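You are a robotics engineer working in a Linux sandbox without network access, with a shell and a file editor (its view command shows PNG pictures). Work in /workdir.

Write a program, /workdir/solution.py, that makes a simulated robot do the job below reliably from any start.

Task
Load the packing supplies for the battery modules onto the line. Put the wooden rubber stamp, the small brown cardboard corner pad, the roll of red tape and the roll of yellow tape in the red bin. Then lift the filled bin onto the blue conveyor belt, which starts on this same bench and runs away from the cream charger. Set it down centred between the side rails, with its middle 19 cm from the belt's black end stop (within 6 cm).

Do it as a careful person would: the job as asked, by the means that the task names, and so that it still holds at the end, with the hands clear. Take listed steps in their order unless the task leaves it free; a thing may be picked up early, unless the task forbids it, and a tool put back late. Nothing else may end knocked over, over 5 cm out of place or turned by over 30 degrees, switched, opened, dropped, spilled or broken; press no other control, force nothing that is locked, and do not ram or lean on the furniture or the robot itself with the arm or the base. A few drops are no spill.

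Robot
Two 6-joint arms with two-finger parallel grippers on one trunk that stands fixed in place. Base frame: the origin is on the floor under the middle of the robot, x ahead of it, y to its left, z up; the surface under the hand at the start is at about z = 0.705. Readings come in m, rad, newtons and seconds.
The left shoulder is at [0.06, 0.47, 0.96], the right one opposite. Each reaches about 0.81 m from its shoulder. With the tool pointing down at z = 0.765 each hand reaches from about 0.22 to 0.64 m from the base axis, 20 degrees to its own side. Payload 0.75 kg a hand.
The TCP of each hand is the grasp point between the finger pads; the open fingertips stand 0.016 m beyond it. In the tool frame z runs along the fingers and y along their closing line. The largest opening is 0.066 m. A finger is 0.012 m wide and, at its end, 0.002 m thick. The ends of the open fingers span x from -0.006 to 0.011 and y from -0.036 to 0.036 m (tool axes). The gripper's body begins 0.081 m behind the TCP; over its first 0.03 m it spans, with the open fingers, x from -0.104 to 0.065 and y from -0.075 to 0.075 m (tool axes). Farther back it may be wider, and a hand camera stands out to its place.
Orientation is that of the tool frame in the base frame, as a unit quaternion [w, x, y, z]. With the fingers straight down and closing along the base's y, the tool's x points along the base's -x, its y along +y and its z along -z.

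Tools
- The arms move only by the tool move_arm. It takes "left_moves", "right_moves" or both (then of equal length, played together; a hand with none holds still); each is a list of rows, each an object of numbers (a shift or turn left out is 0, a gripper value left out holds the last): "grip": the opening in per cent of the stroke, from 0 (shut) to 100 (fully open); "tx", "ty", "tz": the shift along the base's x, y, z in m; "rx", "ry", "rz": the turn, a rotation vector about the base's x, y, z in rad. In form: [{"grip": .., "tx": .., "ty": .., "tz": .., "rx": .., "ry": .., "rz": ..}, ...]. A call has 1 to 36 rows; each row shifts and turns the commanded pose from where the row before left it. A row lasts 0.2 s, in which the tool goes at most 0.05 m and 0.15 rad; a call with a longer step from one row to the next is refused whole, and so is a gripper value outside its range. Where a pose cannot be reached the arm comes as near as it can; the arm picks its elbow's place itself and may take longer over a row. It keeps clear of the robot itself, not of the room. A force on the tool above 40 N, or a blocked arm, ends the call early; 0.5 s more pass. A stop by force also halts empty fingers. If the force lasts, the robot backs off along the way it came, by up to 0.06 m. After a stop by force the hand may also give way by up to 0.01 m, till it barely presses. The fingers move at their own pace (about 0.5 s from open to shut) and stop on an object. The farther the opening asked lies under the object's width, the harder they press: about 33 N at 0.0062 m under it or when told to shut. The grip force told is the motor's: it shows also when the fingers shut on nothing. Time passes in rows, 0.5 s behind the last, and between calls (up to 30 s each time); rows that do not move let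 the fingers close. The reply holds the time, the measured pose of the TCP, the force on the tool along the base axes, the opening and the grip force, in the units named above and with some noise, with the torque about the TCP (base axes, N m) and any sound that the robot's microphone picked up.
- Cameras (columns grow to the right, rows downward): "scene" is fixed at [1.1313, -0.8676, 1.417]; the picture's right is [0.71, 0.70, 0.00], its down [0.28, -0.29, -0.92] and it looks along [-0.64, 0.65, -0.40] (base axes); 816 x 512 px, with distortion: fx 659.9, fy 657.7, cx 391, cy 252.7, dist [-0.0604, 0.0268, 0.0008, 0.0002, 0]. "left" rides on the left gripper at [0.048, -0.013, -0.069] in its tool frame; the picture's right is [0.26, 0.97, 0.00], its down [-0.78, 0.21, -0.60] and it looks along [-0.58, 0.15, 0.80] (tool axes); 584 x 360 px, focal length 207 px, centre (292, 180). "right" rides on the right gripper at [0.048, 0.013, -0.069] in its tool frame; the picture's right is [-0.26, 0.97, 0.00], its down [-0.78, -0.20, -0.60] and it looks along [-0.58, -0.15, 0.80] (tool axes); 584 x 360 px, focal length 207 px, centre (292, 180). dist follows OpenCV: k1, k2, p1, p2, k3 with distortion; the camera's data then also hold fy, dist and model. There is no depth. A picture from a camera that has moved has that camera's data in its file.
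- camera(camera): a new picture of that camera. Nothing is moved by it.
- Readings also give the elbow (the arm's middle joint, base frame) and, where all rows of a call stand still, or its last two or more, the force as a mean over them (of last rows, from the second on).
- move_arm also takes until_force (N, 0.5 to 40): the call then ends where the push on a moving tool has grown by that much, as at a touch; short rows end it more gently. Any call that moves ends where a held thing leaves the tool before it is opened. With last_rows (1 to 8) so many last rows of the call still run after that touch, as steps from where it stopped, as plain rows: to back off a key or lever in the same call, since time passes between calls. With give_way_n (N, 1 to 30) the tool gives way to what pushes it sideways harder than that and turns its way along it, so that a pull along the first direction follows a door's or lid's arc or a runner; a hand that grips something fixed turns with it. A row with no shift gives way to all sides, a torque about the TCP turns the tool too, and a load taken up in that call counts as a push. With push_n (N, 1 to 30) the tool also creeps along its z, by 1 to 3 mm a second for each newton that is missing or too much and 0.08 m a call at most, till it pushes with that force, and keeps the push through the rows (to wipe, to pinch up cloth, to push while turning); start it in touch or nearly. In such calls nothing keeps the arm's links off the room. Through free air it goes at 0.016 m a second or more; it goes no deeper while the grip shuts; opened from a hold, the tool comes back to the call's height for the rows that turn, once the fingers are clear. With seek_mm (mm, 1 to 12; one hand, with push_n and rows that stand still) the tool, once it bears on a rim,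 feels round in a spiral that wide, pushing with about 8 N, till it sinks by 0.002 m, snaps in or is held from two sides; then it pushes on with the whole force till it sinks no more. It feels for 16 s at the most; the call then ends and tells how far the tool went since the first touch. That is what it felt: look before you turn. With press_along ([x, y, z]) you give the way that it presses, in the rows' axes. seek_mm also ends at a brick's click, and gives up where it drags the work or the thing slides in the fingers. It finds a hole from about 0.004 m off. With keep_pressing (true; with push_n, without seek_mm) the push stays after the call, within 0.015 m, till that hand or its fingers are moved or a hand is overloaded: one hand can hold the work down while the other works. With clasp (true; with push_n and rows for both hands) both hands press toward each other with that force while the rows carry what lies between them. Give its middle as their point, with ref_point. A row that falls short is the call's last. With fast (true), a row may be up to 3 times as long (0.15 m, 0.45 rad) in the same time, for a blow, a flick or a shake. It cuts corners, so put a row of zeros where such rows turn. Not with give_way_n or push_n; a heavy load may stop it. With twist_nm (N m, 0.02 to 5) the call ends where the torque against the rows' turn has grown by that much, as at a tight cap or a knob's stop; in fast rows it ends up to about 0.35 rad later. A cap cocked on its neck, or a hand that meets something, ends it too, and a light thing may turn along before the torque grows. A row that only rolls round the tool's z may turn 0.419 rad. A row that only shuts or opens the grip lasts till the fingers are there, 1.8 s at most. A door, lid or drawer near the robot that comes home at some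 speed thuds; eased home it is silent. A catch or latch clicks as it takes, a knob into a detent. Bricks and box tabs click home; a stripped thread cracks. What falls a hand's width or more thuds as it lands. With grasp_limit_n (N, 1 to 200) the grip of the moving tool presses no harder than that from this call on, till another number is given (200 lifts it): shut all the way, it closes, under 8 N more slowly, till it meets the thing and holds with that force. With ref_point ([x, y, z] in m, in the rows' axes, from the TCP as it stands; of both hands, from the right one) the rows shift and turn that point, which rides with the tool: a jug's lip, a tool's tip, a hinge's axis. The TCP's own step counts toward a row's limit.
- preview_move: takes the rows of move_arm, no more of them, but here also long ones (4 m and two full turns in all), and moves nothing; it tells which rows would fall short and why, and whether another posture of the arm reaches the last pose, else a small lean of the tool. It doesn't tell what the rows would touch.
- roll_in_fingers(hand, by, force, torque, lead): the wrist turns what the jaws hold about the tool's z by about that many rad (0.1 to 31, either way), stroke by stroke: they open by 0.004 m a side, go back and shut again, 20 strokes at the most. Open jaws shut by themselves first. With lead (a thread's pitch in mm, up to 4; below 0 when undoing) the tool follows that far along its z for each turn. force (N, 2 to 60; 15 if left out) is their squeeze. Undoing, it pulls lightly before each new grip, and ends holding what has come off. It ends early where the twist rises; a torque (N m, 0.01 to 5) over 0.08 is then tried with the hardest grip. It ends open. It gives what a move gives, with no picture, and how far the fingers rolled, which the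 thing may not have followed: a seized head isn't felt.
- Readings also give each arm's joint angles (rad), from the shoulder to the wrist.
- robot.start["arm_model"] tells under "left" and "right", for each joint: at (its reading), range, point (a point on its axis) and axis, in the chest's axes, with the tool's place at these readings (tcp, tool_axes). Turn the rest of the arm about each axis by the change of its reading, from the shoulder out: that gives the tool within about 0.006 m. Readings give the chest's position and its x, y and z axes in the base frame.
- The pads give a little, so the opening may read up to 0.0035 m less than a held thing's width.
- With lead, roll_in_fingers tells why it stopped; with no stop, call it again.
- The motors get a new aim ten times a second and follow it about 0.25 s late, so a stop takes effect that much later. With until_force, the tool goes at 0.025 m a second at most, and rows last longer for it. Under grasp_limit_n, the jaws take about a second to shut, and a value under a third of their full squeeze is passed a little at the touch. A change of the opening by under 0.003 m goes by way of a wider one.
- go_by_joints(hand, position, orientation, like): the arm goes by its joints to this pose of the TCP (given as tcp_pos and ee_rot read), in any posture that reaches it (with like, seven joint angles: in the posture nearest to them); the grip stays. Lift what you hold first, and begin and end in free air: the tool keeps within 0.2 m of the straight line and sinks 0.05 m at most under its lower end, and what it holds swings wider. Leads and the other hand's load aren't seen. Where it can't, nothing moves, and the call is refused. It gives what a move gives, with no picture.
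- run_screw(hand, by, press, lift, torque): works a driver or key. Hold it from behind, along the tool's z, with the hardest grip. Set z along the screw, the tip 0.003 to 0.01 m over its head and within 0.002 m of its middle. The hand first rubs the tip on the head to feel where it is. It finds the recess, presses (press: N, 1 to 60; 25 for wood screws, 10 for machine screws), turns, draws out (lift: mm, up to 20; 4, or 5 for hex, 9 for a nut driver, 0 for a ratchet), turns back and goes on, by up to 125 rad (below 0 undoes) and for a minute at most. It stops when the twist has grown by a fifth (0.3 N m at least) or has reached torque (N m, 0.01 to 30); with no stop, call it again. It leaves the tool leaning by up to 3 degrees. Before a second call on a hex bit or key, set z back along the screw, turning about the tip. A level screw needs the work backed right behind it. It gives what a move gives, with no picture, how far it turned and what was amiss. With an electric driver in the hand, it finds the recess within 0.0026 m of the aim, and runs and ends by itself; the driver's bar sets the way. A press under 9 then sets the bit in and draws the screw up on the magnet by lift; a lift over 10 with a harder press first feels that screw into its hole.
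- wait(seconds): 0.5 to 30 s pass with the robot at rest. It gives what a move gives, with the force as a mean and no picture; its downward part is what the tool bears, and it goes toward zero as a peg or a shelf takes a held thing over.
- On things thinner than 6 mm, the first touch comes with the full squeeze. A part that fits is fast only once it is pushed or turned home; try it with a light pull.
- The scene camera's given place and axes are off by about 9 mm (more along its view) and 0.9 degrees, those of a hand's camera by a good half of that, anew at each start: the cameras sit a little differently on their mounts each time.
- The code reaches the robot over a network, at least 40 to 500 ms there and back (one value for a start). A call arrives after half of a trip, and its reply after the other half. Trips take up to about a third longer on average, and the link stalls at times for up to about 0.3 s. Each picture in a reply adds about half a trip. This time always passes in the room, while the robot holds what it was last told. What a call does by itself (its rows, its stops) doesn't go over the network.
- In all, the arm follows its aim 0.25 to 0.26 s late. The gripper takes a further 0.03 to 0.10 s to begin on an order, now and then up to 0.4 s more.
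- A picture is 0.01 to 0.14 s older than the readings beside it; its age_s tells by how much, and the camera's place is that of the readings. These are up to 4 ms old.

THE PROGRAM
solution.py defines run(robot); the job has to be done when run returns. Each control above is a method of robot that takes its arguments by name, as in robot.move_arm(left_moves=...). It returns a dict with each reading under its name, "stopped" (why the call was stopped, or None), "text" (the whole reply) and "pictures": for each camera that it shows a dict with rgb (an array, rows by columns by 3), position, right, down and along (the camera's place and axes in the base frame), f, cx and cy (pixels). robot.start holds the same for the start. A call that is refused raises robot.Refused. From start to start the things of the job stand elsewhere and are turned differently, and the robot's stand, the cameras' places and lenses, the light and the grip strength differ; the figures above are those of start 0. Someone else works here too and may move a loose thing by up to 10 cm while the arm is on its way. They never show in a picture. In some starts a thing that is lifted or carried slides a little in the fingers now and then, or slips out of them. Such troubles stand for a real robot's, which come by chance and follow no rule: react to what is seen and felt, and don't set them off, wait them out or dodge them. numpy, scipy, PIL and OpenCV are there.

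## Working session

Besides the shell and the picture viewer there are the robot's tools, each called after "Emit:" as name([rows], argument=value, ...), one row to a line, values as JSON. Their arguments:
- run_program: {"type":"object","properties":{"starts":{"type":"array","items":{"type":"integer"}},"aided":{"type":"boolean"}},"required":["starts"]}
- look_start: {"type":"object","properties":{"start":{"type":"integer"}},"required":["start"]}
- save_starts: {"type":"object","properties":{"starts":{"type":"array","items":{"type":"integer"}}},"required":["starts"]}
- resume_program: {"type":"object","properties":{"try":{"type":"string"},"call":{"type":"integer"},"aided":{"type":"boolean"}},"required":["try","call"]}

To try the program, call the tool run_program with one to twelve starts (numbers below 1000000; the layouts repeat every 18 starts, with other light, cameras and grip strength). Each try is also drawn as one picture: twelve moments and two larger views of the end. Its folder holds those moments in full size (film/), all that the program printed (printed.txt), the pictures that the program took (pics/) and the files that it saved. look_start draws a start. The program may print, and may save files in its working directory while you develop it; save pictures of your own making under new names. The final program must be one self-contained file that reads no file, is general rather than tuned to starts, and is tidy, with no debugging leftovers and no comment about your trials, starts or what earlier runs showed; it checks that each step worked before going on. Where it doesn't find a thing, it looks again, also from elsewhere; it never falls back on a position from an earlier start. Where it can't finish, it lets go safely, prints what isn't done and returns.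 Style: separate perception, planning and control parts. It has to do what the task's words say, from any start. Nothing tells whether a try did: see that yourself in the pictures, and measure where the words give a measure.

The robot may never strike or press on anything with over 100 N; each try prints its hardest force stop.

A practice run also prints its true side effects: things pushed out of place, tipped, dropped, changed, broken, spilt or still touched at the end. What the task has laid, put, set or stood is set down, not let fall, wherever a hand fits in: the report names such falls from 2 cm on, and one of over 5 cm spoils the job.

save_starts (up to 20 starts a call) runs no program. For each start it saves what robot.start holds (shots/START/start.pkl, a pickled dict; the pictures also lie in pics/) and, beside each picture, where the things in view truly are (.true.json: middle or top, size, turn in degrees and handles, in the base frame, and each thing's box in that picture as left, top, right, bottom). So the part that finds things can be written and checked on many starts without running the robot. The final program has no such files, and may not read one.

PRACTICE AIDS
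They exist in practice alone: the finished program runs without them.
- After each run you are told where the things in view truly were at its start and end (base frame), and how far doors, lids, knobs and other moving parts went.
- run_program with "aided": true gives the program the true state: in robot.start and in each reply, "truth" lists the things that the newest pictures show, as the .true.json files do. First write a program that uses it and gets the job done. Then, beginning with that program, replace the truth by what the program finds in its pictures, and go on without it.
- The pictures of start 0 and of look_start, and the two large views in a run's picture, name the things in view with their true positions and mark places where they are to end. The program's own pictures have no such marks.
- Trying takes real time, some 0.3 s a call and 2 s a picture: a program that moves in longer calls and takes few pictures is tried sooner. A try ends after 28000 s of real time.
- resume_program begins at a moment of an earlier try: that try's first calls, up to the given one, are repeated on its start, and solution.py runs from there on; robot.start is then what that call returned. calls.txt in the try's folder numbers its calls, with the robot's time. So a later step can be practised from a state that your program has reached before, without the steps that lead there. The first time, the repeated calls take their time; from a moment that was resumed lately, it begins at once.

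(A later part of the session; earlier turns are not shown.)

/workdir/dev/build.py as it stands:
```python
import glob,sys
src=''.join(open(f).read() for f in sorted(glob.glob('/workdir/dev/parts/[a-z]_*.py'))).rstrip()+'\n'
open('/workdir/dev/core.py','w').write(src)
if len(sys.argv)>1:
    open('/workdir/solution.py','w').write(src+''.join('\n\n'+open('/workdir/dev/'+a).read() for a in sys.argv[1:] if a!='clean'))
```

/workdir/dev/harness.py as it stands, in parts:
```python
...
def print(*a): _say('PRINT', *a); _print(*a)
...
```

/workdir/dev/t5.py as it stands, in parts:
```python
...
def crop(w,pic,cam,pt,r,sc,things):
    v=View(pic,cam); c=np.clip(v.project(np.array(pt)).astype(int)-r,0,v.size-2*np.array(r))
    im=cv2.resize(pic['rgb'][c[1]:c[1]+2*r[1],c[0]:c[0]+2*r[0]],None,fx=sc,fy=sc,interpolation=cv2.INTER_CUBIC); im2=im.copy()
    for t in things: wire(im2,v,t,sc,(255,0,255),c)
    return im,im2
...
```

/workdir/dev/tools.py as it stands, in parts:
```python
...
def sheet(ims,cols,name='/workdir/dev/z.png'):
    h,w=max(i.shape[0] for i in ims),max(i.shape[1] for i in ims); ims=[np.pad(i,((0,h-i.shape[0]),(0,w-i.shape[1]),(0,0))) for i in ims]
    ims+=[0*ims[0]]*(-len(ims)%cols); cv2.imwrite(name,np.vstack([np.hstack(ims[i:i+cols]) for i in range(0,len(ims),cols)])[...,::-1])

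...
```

View /workdir/dev/z.png

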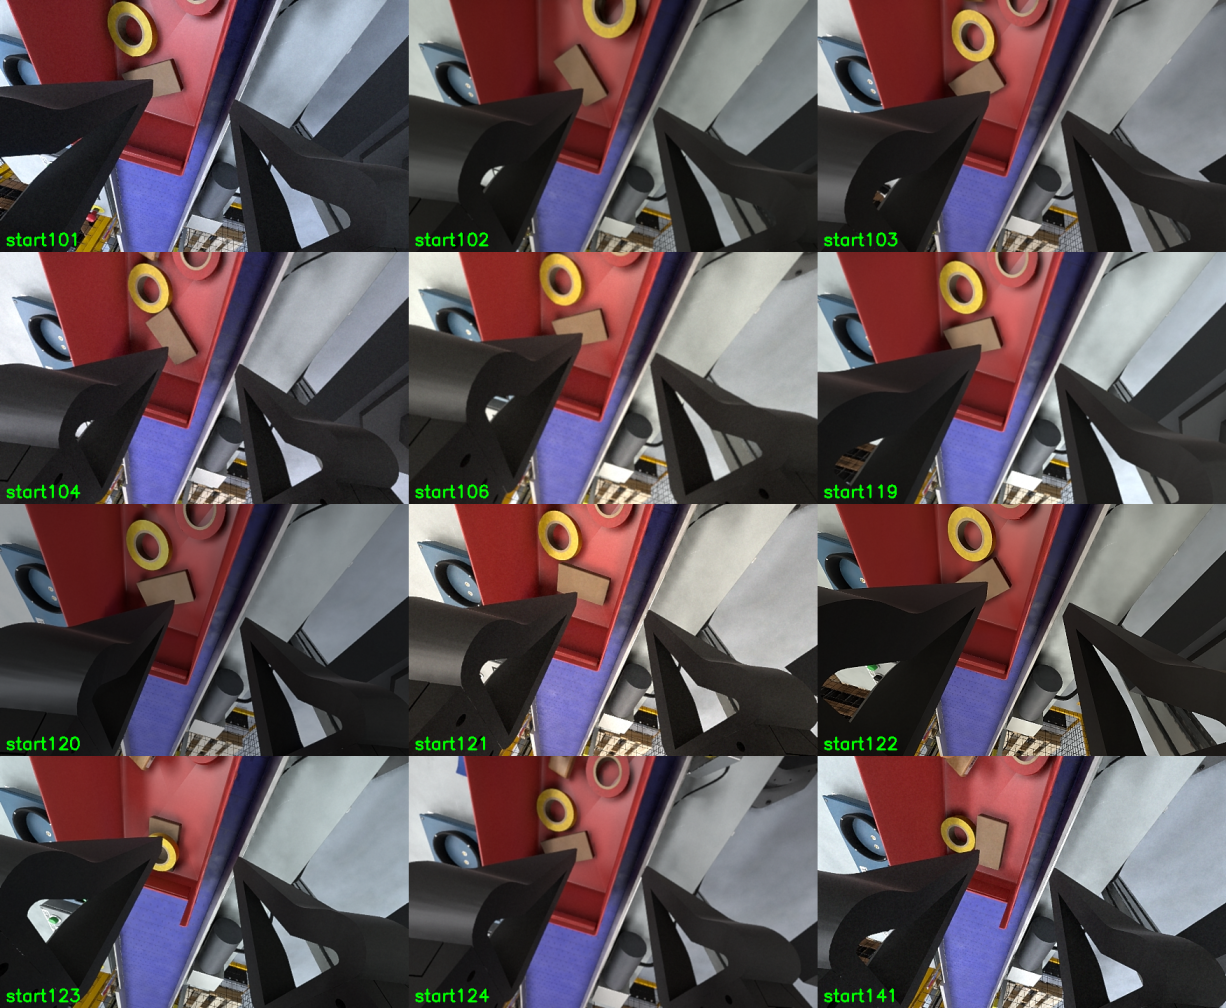

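View /workdir/runs/024_start141/film.png

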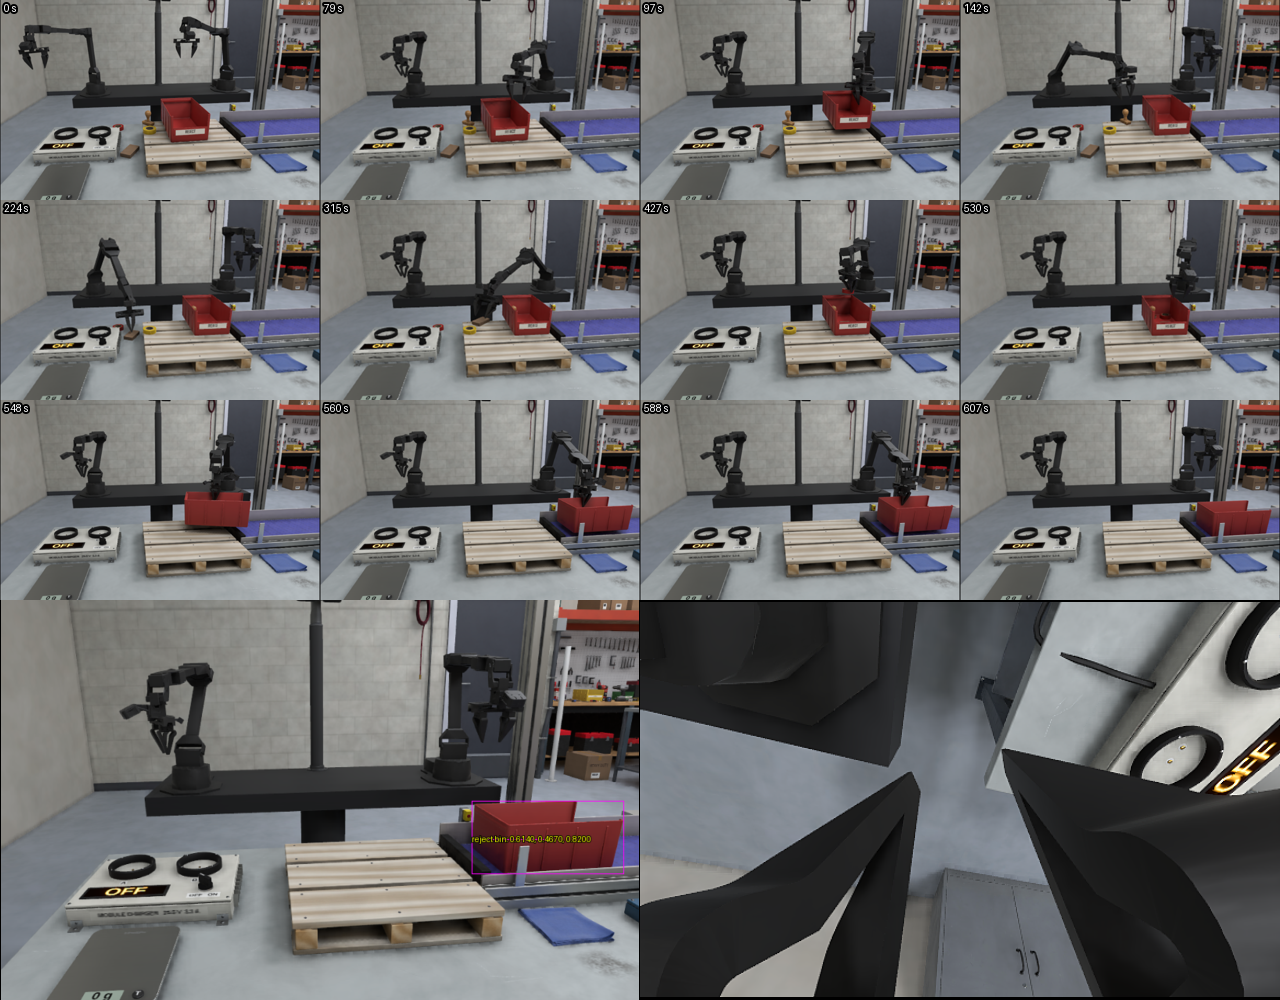

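View /workdir/runs/024_start123/film.png

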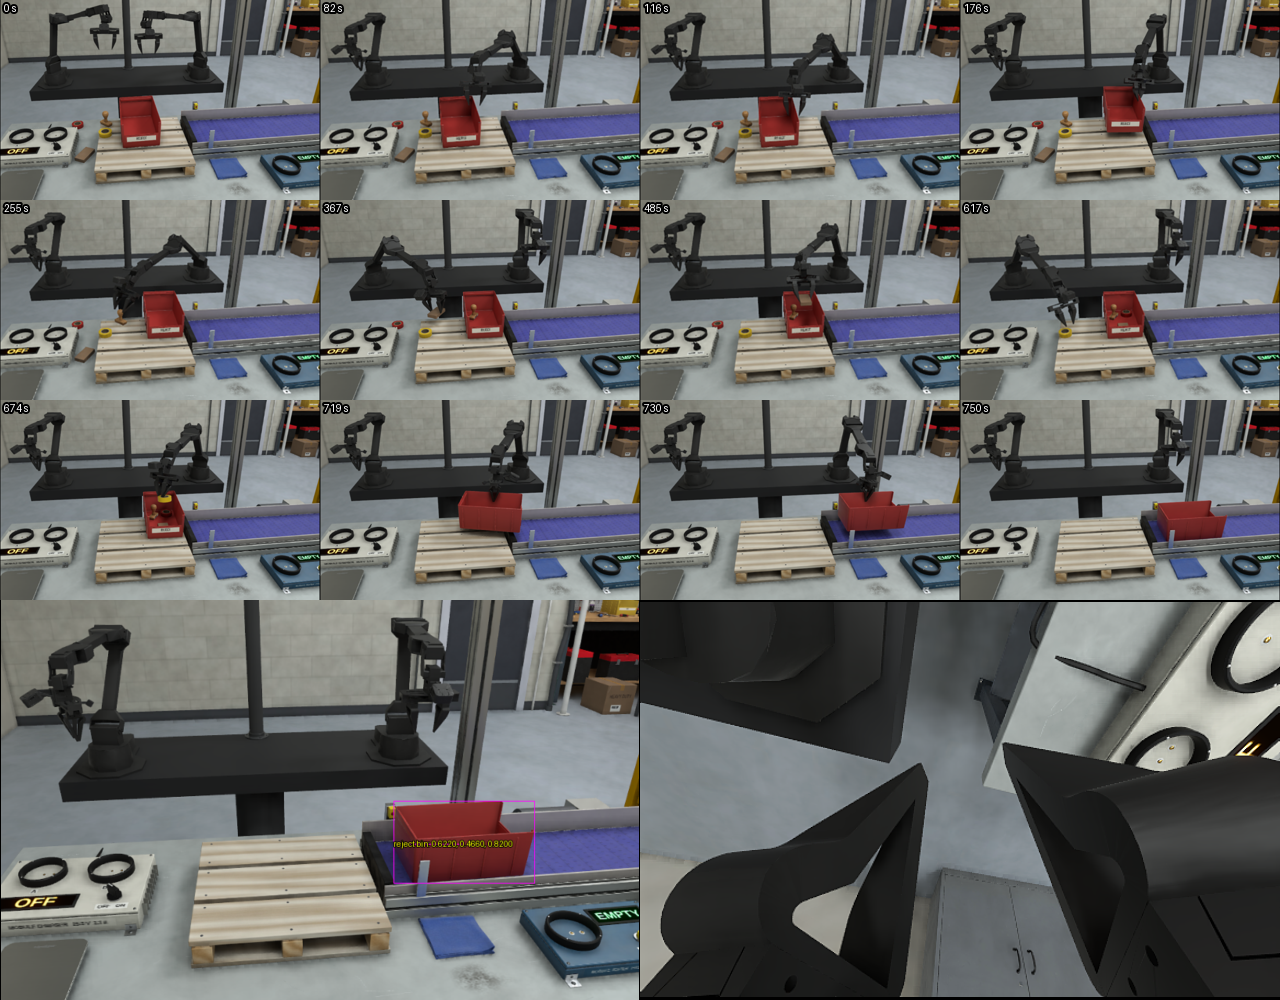

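```bash
cd /workdir/dev; export OMP_NUM_THREADS=1; for s in 123 141; do echo == $s; grep -v "move_arm$\|camera$" ../runs/024_start$s/calls.txt | head; ls ../runs/024_start$s | tr '\n' ' '; echo; done
python - <<'E'
import glob,cv2
from tools import sheet
ims=[]
for s in (123,141):
    L=sorted(glob.glob(f'/workdir/runs/024_start{s}/pics/*_left.png'))
    print([p[-12:-9] for p in L[-12:]])
    for p in [L[-7],L[-3],L[-1]] if s==123 else [L[-8],L[-3],L[-1]]:
        im=cv2.imread(p)[...,::-1].copy(); cv2.putText(im,f'{s} '+p.split('/')[-1],(8,350),0,0.8,(0,255,0),2); ims.append(im)
sheet(ims,3)
E
```

```text
== 123
calls.txt film film.png pics printed.txt solution.py 
== 141
calls.txt film film.png pics printed.txt solution.py 
['281', '286', '309', '311', '319', '322', '327', '330', '332', '350', '359', '361']
['238', '245', '255', '258', '261', '280', '289', '292', '294', '302', '310', '312']
```

View /workdir/dev/z.png

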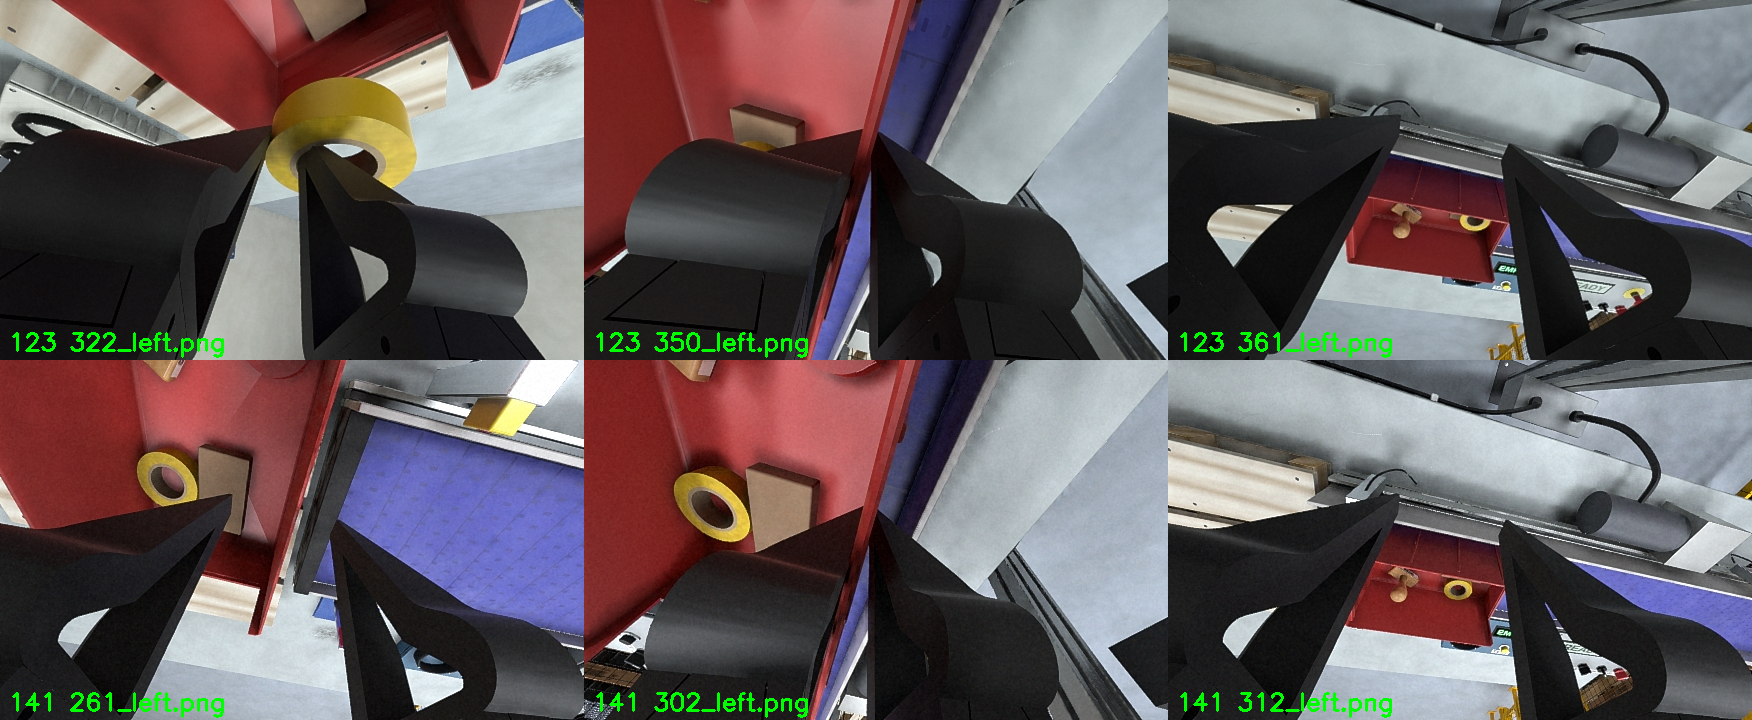

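```bash
cd /workdir/dev; export OMP_NUM_THREADS=1; python - <<'E'
import glob,cv2,numpy as np
from tools import sheet
d='/workdir/runs/024_start141/pics/'
print([p.split('/')[-1][:-4] for p in sorted(glob.glob(d+'*.png')) if p.split('/')[-1][:3]>='255'])
ims=[]
def add(p,crop=None):
    im=cv2.imread(p)[...,::-1]
    if crop: im=im[crop[1]:crop[3],crop[0]:crop[2]]
    im=cv2.resize(np.ascontiguousarray(im),(584,360),interpolation=cv2.INTER_CUBIC)
    cv2.putText(im,p.split('start')[-1].replace('/pics',''),(8,350),0,0.7,(0,255,0),2); ims.append(im)
add('/workdir/runs/024_start123/pics/359_left.png',(130,0,360,142))
S=[p for p in sorted(glob.glob(d+'*_scene.png')) if '275'<=p.split('/')[-1][:3]<='305']
for p in S[:6]: add(p,(500,170,816,365))
add(d+'280_left.png'); add(d+'289_left.png')
sheet(ims,3)
E
sed -n 236,280p ../runs/024_start141/calls.txt | tr '\n' ';'
```

```text
['255_left', '258_left', '261_left', '267_scene', '269_scene', '271_scene', '273_scene', '275_scene', '277_scene', '279_scene', '280_left', '283_scene', '288_scene', '289_left', '292_left', '294_left', '299_scene', '301_scene', '302_left', '304_scene', '309_scene', '310_left', '312_left', '313_scene']
236 541.4 s camera;237 544.5 s move_arm;238 544.6 s camera;239 547.5 s move_arm;240 547.6 s camera;241 550.6 s move_arm;242 550.7 s camera;243 553.7 s move_arm;244 553.8 s camera;245 556.8 s move_arm;246 556.9 s camera;247 557.4 s camera;248 558.9 s move_arm;249 559.8 s move_arm;250 559.8 s camera;251 561.0 s move_arm;252 562.2 s move_arm;253 563.9 s move_arm;254 566.3 s move_arm;255 566.4 s camera;256 567.7 s camera;257 572.2 s move_arm;258 573.0 s move_arm;259 573.1 s camera;260 578.1 s move_arm;261 578.2 s camera;262 580.3 s move_arm;263 582.5 s move_arm;264 583.7 s move_arm;265 584.9 s move_arm;266 585.0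 s camera;267 587.6 s move_arm;268 587.7 s camera;269 588.4 s camera;270 589.5 s move_arm;271 589.6 s camera;272 591.0 s move_arm;273 592.2 s move_arm;274 593.6 s move_arm;275 596.0 s move_arm;276 596.1 s camera;277 597.6 s camera;278 604.7 s move_arm;279 604.8 s camera;280 606.5 s camera;
```

View /workdir/dev/z.png

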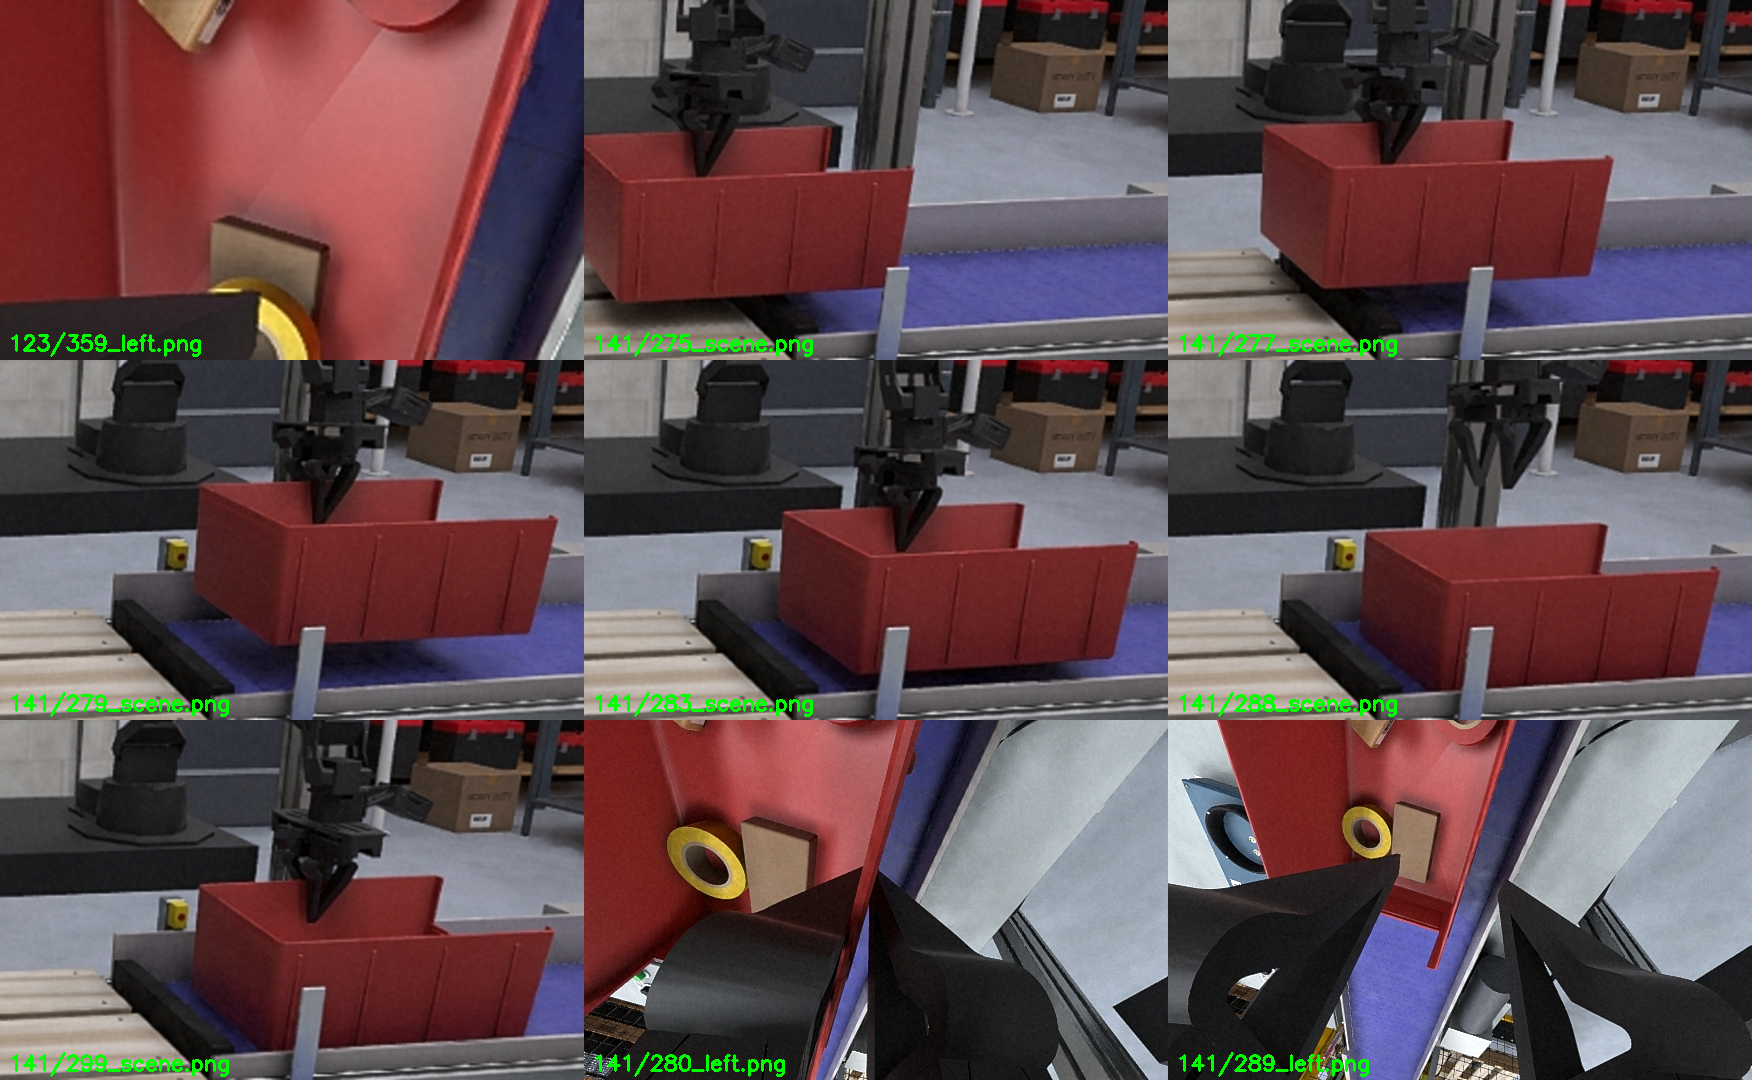

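```bash
cd /workdir/dev; export OMP_NUM_THREADS=1; python build.py harness.py; wc -l /workdir/solution.py; cat harness.py | head -80
```

```text
1954 /workdir/solution.py
import pickle as _pickle, time as _time
_LOG, _TRUE, _TRACE, _print = [], {}, [], print
def _say(*a): _TRACE.append(' '.join(map(str, a)))
def print(*a): _say('PRINT', *a); _print(*a)
def _parse(T, out):
    for t in T:
        n = t['name']
        if 'loading' in n: out['conveyor'] = pose((*t['top'][:2], BENCH_Z)); out['charger'] = pose((t['top'][0], t['top'][1] - 0.92, BENCH_Z))
        if 'centre' not in t or 'size' not in t: continue
        F = level_pose(np.r_[t['centre'][:2], t['foot_top_z'][0]], np.radians(t['yaw'] - (90 if 'pallet' in n else 0)))
        k = 'pallet' if 'pallet' in n else 'red bin' if 'bin' in n else 'rubber stamp' if 'stamp' in n else 'corner pad' if 'pad' in n else 'tape' if 'tape' in n else None
        if k == 'tape': out.setdefault('tapes', []).append(F)
        elif k: out[k] = F
def _errors(w):
    o = []
    for t in w.things:
        F = _TRUE.get(t.name)
        if 'tape' in t.name and t.frame is not None and _TRUE.get('tapes'): F = min(_TRUE['tapes'], key=lambda F: norm(origin(F) - origin(t.frame)))
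        nm = t.name.split()[0][:3] if 'tape' in t.name else t.name.split()[-1][:3]
        if t.frame is None or t.missing: o.append(nm + '?')
        elif F is not None and t.seen:
            e = twist_between(F, t.frame); k = t.shape.symmetry
            o.append('%s(%.0f,%.0f,%.0f;%.0f)' % (nm, *(e[3:] * 1e3), wrap(e[2] * k) / k / DEG * (k < 24)))
        elif t.seen: o.append(nm)
    return ' '.join(o)
class _Rob:
    def __init__(s, r): s.r = r; s.start = r.start; s.Refused = r.Refused; _parse(r.start.get('truth', []), _TRUE); _LOG.append(('start', {}, r.start))
    def __getattr__(s, n):
        def f(**k):
            r = getattr(s.r, n)(**k); _LOG.append((n, k, r))
            if r.get('truth'): _TRUE.pop('tapes', None); _parse(r['truth'], _TRUE)
            if r.get('stopped'): _say('   [%d] STOP' % (len(_LOG) - 1), r['text'].replace('\n', ' | ')[:700])
            for line in r['text'].split('\n'):
                if 'sound' in line.lower() or 'heard' in line.lower(): _say('   [%d] %s' % (len(_LOG) - 1, line))
            return r
        return f
def _wrap(cls, name, after):
    if not hasattr(cls, name): return
    old = getattr(cls, name)
    def new(s, *a, **k):
        r = old(s, *a, **k); after(s, r, *a, **k); return r
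    setattr(cls, name, new)
def _v(x, f='%.1f'): return '(' + ','.join(f % v for v in x) + ')'
_wrap(World, 'digest', lambda w, r, pic, cam, focus=None: _say('   [%d] look %s %s: %s' % (len(_LOG) - 1, getattr(cam, 'side', 'scene'), focus.name if focus else '', _errors(w))))
def _moved(tag):
    def f(d, r, hand, goal, *a, **k):
        e = twist_between(goal, hand.tool)
        _say('   [%d] %s %s %s err %s %s F %s' % (len(_LOG) - 1, tag, hand.side, _v(settings_of(hand, goal) / [1, 1, 1, DEG, DEG, DEG], '%.3g'), _v(e[3:] * 1e3), _v(e[:3] / DEG), _v(d.reading[hand.side + '_ft_force'], '%.0f')))
    return f
for _n in ('travel', 'approach', 'descend'): _wrap(Driver, _n, _moved(_n))
_wrap(Driver, 'grip', lambda d, r, hand, o: _say('   [%d] grip %s %.3f -> %.4f %.0f N' % (len(_LOG) - 1, hand.side, o, hand.opening, d.reading[hand.side + '_gripper_force'])))
def _wrap_plan(name):
    old = globals()[name]
    def new(*a, **k):
        t0 = _time.time(); r = old(*a, **k)
        _say('  %s %.0fs' % (name, _time.time() - t0), (r.hand.side, '%.1f' % r.cost) if isinstance(r, Plan) else ''); return r
    globals()[name] = new
for _n in ('plan_bin_grip',): _wrap_plan(_n)
def _gap(tr, hand, T, F): return 1e3 * Room(tr.world, tr.item).clearance(T, gripper_shape(hand.sign, tr.item.shape.handle.opening).skin, F[2, 3])
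_wrap(Transfer, 'pick', lambda tr, r: _say('  pick', tr.item.name, r.hand.side, 'cost %.1f gap %.0f' % (r.cost, _gap(tr, r.hand, tr.item.frame @ r.grip, tr.item.frame)), _v(origin(r.grip) * 1e3, '%.0f')))
_wrap(Transfer, 'place', lambda tr, r, hand: _say('  place', tr.item.name, hand.side, 'cost %.1f gap %.0f' % (r[1], _gap(tr, hand, r[0] @ inv(hand.hold), r[0])), _v(origin(r[0]), '%.3f')))
_wrap(World, 'digest_carried_bin', lambda w, r, pic, hand: _say('      bin in hand', 'tilt', _v(w.bin.frame[:2, 2] / DEG), 'z %.3f' % w.bin.frame[2, 3], 'grip', _v(origin(inv(hand.hold)) * 1e3, '%.0f')))
_wrap(Transfer, 'slide', lambda tr, r: _say('  slide', tr.item.name, r.hand and r.hand.side, 'cost %.1f' % r.cost, r.shift))
_wrap(Driver, 'drag', lambda d, r, hand, shift: _say('   [%d] drag' % (len(_LOG) - 1), hand.side, _v(origin(hand.tool), '%.3f'), d.reading['text'].replace('\n', ' | ')[:300]))
_wrap(World, 'digest_stray_bin', lambda w, r, shots: _say('PRINT stray bin', w.bin.missing, _v(transform(w.bin.frame, 0.06 * Z[None])[0], '%.3f'), 'tilt %.0f' % (slope(w.bin.frame) / DEG), [(t['centre'], t.get('tilt')) for t in _LOG[-1][2].get('truth', []) if 'bin' in t['name'] and 'centre' in t]))
_SNAP = {}
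def _state(w): return dict(things={t.name: (t.forms.index(t.shape), t.frame, t.missing) for t in w.things}, scene=w.scene.frame, cov=w.estimator.covariance.astype('f4'), hands={s: (h.bias.angles, h.drift.angles, h.mount, h.white, h.hold, h.held and h.held.name, h.angles, h.opening) for s, h in w.hands.items()})
_wrap(World, 'digest', lambda w, r, *a: _SNAP.__setitem__(len(_LOG) - 1, _state(w)))
_run = run
def run(robot):
    t0 = _time.time()
    try: _run(_Rob(robot))
    finally:
        _pickle.dump(_LOG, open('log.pkl', 'wb')); _pickle.dump(_SNAP, open('snap.pkl', 'wb')); open('trace.txt', 'w').write('\n'.join(_TRACE) + '\n'); _print('calls', len(_LOG), 'real %.0f s' % (_time.time() - t0), 'cpu %.0f' % _time.process_time())
```

Emit:
run_program(starts=[123,141], aided=true)

```text
start 123: the program ran to its end; ended at 711 s after 276 calls; force stops 2, the hardest at 40 N; side effects: none; picture: runs/025_start123/film.png
truly, at the start (base frame, m): rubber stamp middle [0.512, -0.131, 0.81], turned -135.0 degrees; reject bin top [0.588, 0.029, 0.775], turned 92.0 degrees; insulating tape middle [0.606, -0.13, 0.78], turned 90.0 degrees; insulating tape middle [0.401, -0.296, 0.714], turned -129.0 degrees; cardboard corner pad middle [0.676, -0.223, 0.714], turned -27.0 degrees; reject bin middle [0.588, 0.029, 0.831], turned 92.0 degrees; conveyor loading spot top [0.615, 0.47, 0.76], turned 90.0 degrees
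truly, at the end (base frame, m): rubber stamp middle [0.653, 0.406, 0.803], turned -91.0 degrees; insulating tape middle [0.621, 0.538, 0.791], turned -143.0 degrees; cardboard corner pad middle [0.624, 0.527, 0.773], turned 16.0 degrees; reject bin middle [0.615, 0.467, 0.82], turned -179.0 degrees
truly, parts that move: charger switch turns from -45 (shut) to 45 (open) degrees: -45 at the start, -45 to -45 on the way, -45 at the end; sprung contact pin slides from 0 (shut) to 3 (open) mm: -0 at the start, -0 to -0 on the way, -0 at the end; kitchen scale tare button slides from 0 (shut) to 2 (open) mm: -0 at the start, -0 to -0 on the way, -0 at the end
Setback: the left arm was stopped in row 3 (left hand): the force on the tool passed its limit at 40 N (the readings are from after the stop); the commanded pose is now the measured one.
Setback: the left arm was stopped in row 4 (left hand): the force on the tool passed its limit at 40 N (the readings are from after the stop); the commanded pose is now the measured one.
Setback: the corner pad has moved.
calls 277 real 1231 s cpu 190

start 141: the program ran to its end; ended at 614 s after 271 calls; force stops 2, the hardest at 40 N; side effects: none; picture: runs/025_start141/film.png
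truly, at the start (base frame, m): rubber stamp middle [0.512, -0.131, 0.81], turned -135.0 degrees; reject bin top [0.588, 0.029, 0.775], turned 92.0 degrees; insulating tape middle [0.606, -0.13, 0.78], turned 90.0 degrees; insulating tape middle [0.401, -0.296, 0.714], turned -129.0 degrees; cardboard corner pad middle [0.676, -0.223, 0.714], turned -27.0 degrees; reject bin middle [0.588, 0.029, 0.831], turned 92.0 degrees; conveyor loading spot top [0.615, 0.47, 0.76], turned 90.0 degrees
truly, at the end (base frame, m): rubber stamp middle [0.654, 0.403, 0.803], turned -90.0 degrees; insulating tape middle [0.619, 0.525, 0.791], turned -125.0 degrees; cardboard corner pad middle [0.615, 0.529, 0.773], turned 91.0 degrees; reject bin middle [0.615, 0.464, 0.82], turned -180.0 degrees
truly, parts that move: charger switch turns from -45 (shut) to 45 (open) degrees: -45 at the start, -45 to -45 on the way, -45 at the end; kitchen scale tare button slides from 0 (shut) to 2 (open) mm: -0 at the start, -0 to -0 on the way, -0 at the end
Setback: the left arm was stopped in row 3 (left hand): the force on the tool passed its limit at 40 N (the readings are from after the stop); the commanded pose is now the measured one.
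Setback: the left arm was stopped in row 3 (left hand): the force on the tool passed its limit at 40 N (the readings are from after the stop); the commanded pose is now the measured one.
Setback: no hand can get at the corner pad, as it seems to lie.
calls 272 real 1085 s cpu 162
```

```bash
cp /workdir/dev/clean_023.py /workdir/solution.py; cd /workdir; for s in 123 141; do echo == $s; grep -B7 -A7 "STOP" runs/025_start$s/trace.txt | grep -v "^PRINT Setback: the left" | sed -E 's/\| right_tcp_pos.*//' | cut -c1-420; done
```

```text
== 123
   [21] look left red bin: bin(2,-7,1;-1) pal(-2,-7,-1;-0) con(1,-7,1;-0)
   [22] approach left (0.568,0.101,0.914,1.26,-5.03,-21) err (1.1,0.2,-0.0) (-1.4,-1.7,0.3) F (5,-5,6)
   [23] approach left (0.568,0.101,0.857,1.26,-5.03,-21) err (-0.5,-0.8,0.6) (-0.0,-0.1,0.1) F (7,-5,5)
   [23] descend left (0.568,0.101,0.857,1.26,-5.03,-21) err (-0.5,-0.8,0.6) (-0.0,-0.1,0.1) F (7,-5,5)
   [24] grip left 0.000 -> 0.0029 33 N
   [26] look scene red bin: bin(1,-10,6;1) pal(-2,-6,-1;-0) con(1,-6,1;-0) cha(-4,-9,-0;-0) sta(-3,-6,-0;-2) pad(-3,-7,-0;1) red(-5,-7,0;-0) yel(-3,-7,-0;-0)
      bin in hand tilt (0.9,0.5) z 0.783 grip (80,20,84)
   [27] STOP time: 80.5 | left_tcp_pos: [0.5668, 0.1112, 0.8729] | left_ee_rot: [0.181, -0.005, 0.983, -0.021] | left_ft_force: [-25.9, 21.4, -6.2] | left_moment: [0.13, -0.26, -0.02] | left_width: 0.0029 | left_gripper_force: 32.7 | left_joint angles: [0.679, 0.846, 0.0, 0.906, -0.22, 1.084, 0.763] | left_elbow: [0.2661, 0.304, 1.114] 
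   [28] look scene red bin: bin(1,-7,6;-0) pal(-2,-5,-1;-0) con(0,-6,1;-0) cha(-3,-8,-0;-0) sta(-3,-5,-0;-2) pad(-3,-7,-0;1) red(-5,-6,0;-0) yel(-3,-6,-0;-0)
      bin in hand tilt (0.4,-0.3) z 0.788 grip (80,21,85)
   [29] STOP time: 83.5 | left_tcp_pos: [0.5649, 0.1193, 0.8759] | left_ee_rot: [0.184, -0.003, 0.983, -0.022] | left_ft_force: [-22.9, 20.0, -6.2] | left_moment: [0.2, -0.29, -0.09] | left_width: 0.0027 | left_gripper_force: 32.7 | left_joint angles: [0.67, 0.808, 0.0, 0.972, -0.223, 1.052, 0.756] | left_elbow: [0.2619, 0.3101, 1.1241] 
   [30] look scene red bin: bin(1,-5,4;-1) pal(-2,-5,-1;-0) con(0,-5,1;-0) cha(-3,-7,-0;-0) sta(-3,-5,-0;-2) pad(-3,-6,-1;1) red(-5,-6,0;-0) yel(-3,-5,-0;-0)
      bin in hand tilt (0.2,-0.2) z 0.790 grip (80,20,85)
   [32] look scene red bin: bin(3,-7,5;-1) pal(-2,-5,-1;-0) con(0,-5,1;-0) cha(-3,-7,-0;-0) sta(-3,-5,-0;-2) pad(-3,-6,-1;1) red(-5,-6,0;-0) yel(-3,-5,-0;-0)
      bin in hand tilt (-0.7,0.8) z 0.802 grip (80,21,84)
   [34] look scene red bin: bin(3,-5,4;-0) pal(-2,-5,-1;-0) con(0,-5,1;-0) cha(-3,-7,-0;-0) sta(-3,-5,-0;-2) pad(-3,-6,-1;1) red(-5,-6,0;0) yel(-3,-5,-0;-0)
      bin in hand tilt (0.3,-0.5) z 0.797 grip (80,20,83)
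== 141
   [21] look left red bin: bin(2,-8,1;-1) pal(-2,-7,-1;-0) con(-0,-6,1;-0)
   [27] approach left (0.568,0.1,0.914,1.46,-5.03,-21) err (1.1,-0.7,1.0) (-1.4,-1.9,0.2) F (-24,17,-3)
   [28] approach left (0.568,0.1,0.857,1.46,-5.03,-21) err (-0.3,1.9,-2.7) (0.1,0.2,0.1) F (-2,0,5)
   [29] descend left (0.568,0.1,0.857,1.46,-5.03,-21) err (-0.3,0.4,-0.1) (0.3,0.3,0.1) F (-23,19,-1)
   [30] grip left 0.000 -> 0.0029 33 N
   [32] look scene red bin: bin(-3,-8,4;-0) pal(-2,-7,-1;-0) con(-0,-6,1;-0) cha(-1,-11,0;-0) sta(-2,-8,-0;31) pad(-2,-9,-0;1) red(-4,-10,0;-0) yel(-2,-8,0;-0)
      bin in hand tilt (1.6,-0.1) z 0.780 grip (80,18,84)
   [33] STOP time: 87.7 | left_tcp_pos: [0.5676, 0.1109, 0.8703] | left_ee_rot: [0.183, -0.006, 0.983, -0.022] | left_ft_force: [-22.3, 18.7, -4.6] | left_moment: [0.22, -0.25, -0.07] | left_width: 0.0029 | left_gripper_force: 32.5 | left_joint angles: [0.679, 0.85, 0.0, 0.909, -0.222, 1.075, 0.764] | left_elbow: [0.2659, 0.3041, 1.113] 
   [34] look scene red bin: bin(-4,-5,3;0) pal(-2,-7,-1;-0) con(0,-6,1;-0) cha(-1,-10,0;-0) sta(-1,-8,-0;31) pad(-2,-9,-0;2) red(-4,-10,0;-0) yel(-2,-8,0;-0)
      bin in hand tilt (0.7,-1.0) z 0.784 grip (80,14,86)
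   [35] STOP time: 90.4 | left_tcp_pos: [0.5644, 0.1141, 0.8686] | left_ee_rot: [0.18, -0.004, 0.983, -0.025] | left_ft_force: [-24.3, 20.7, -5.1] | left_moment: [0.08, -0.21, -0.01] | left_width: 0.0029 | left_gripper_force: 32.8 | left_joint angles: [0.674, 0.831, 0.0, 0.951, -0.211, 1.052, 0.757] | left_elbow: [0.2651, 0.307, 1.1179] 
   [36] look scene red bin: bin(-6,-6,2;-0) pal(-1,-7,-1;-0) con(0,-6,1;-0) cha(-1,-11,0;-0) sta(-1,-8,-0;30) pad(-2,-9,-0;2) red(-3,-10,0;-0) yel(-2,-8,0;-0)
      bin in hand tilt (1.1,-0.3) z 0.782 grip (80,12,86)
   [38] look scene red bin: bin(-3,-6,3;1) pal(-1,-7,-1;-0) con(0,-6,1;-0) cha(-1,-10,0;-0) sta(-1,-8,-0;30) pad(-2,-9,-0;2) red(-3,-10,0;-0) yel(-2,-8,0;-0)
      bin in hand tilt (-0.7,0.6) z 0.802 grip (80,10,86)
   [40] look scene red bin: bin(-3,-5,1;-0) pal(-1,-7,-1;-0) con(1,-6,1;-0) cha(-0,-10,0;-0) sta(-0,-8,-0;30) pad(-2,-9,-1;2) red(-3,-10,0;-0) yel(-2,-8,0;-0)
      bin in hand tilt (-0.2,0.4) z 0.796 grip (80,9,87)
```

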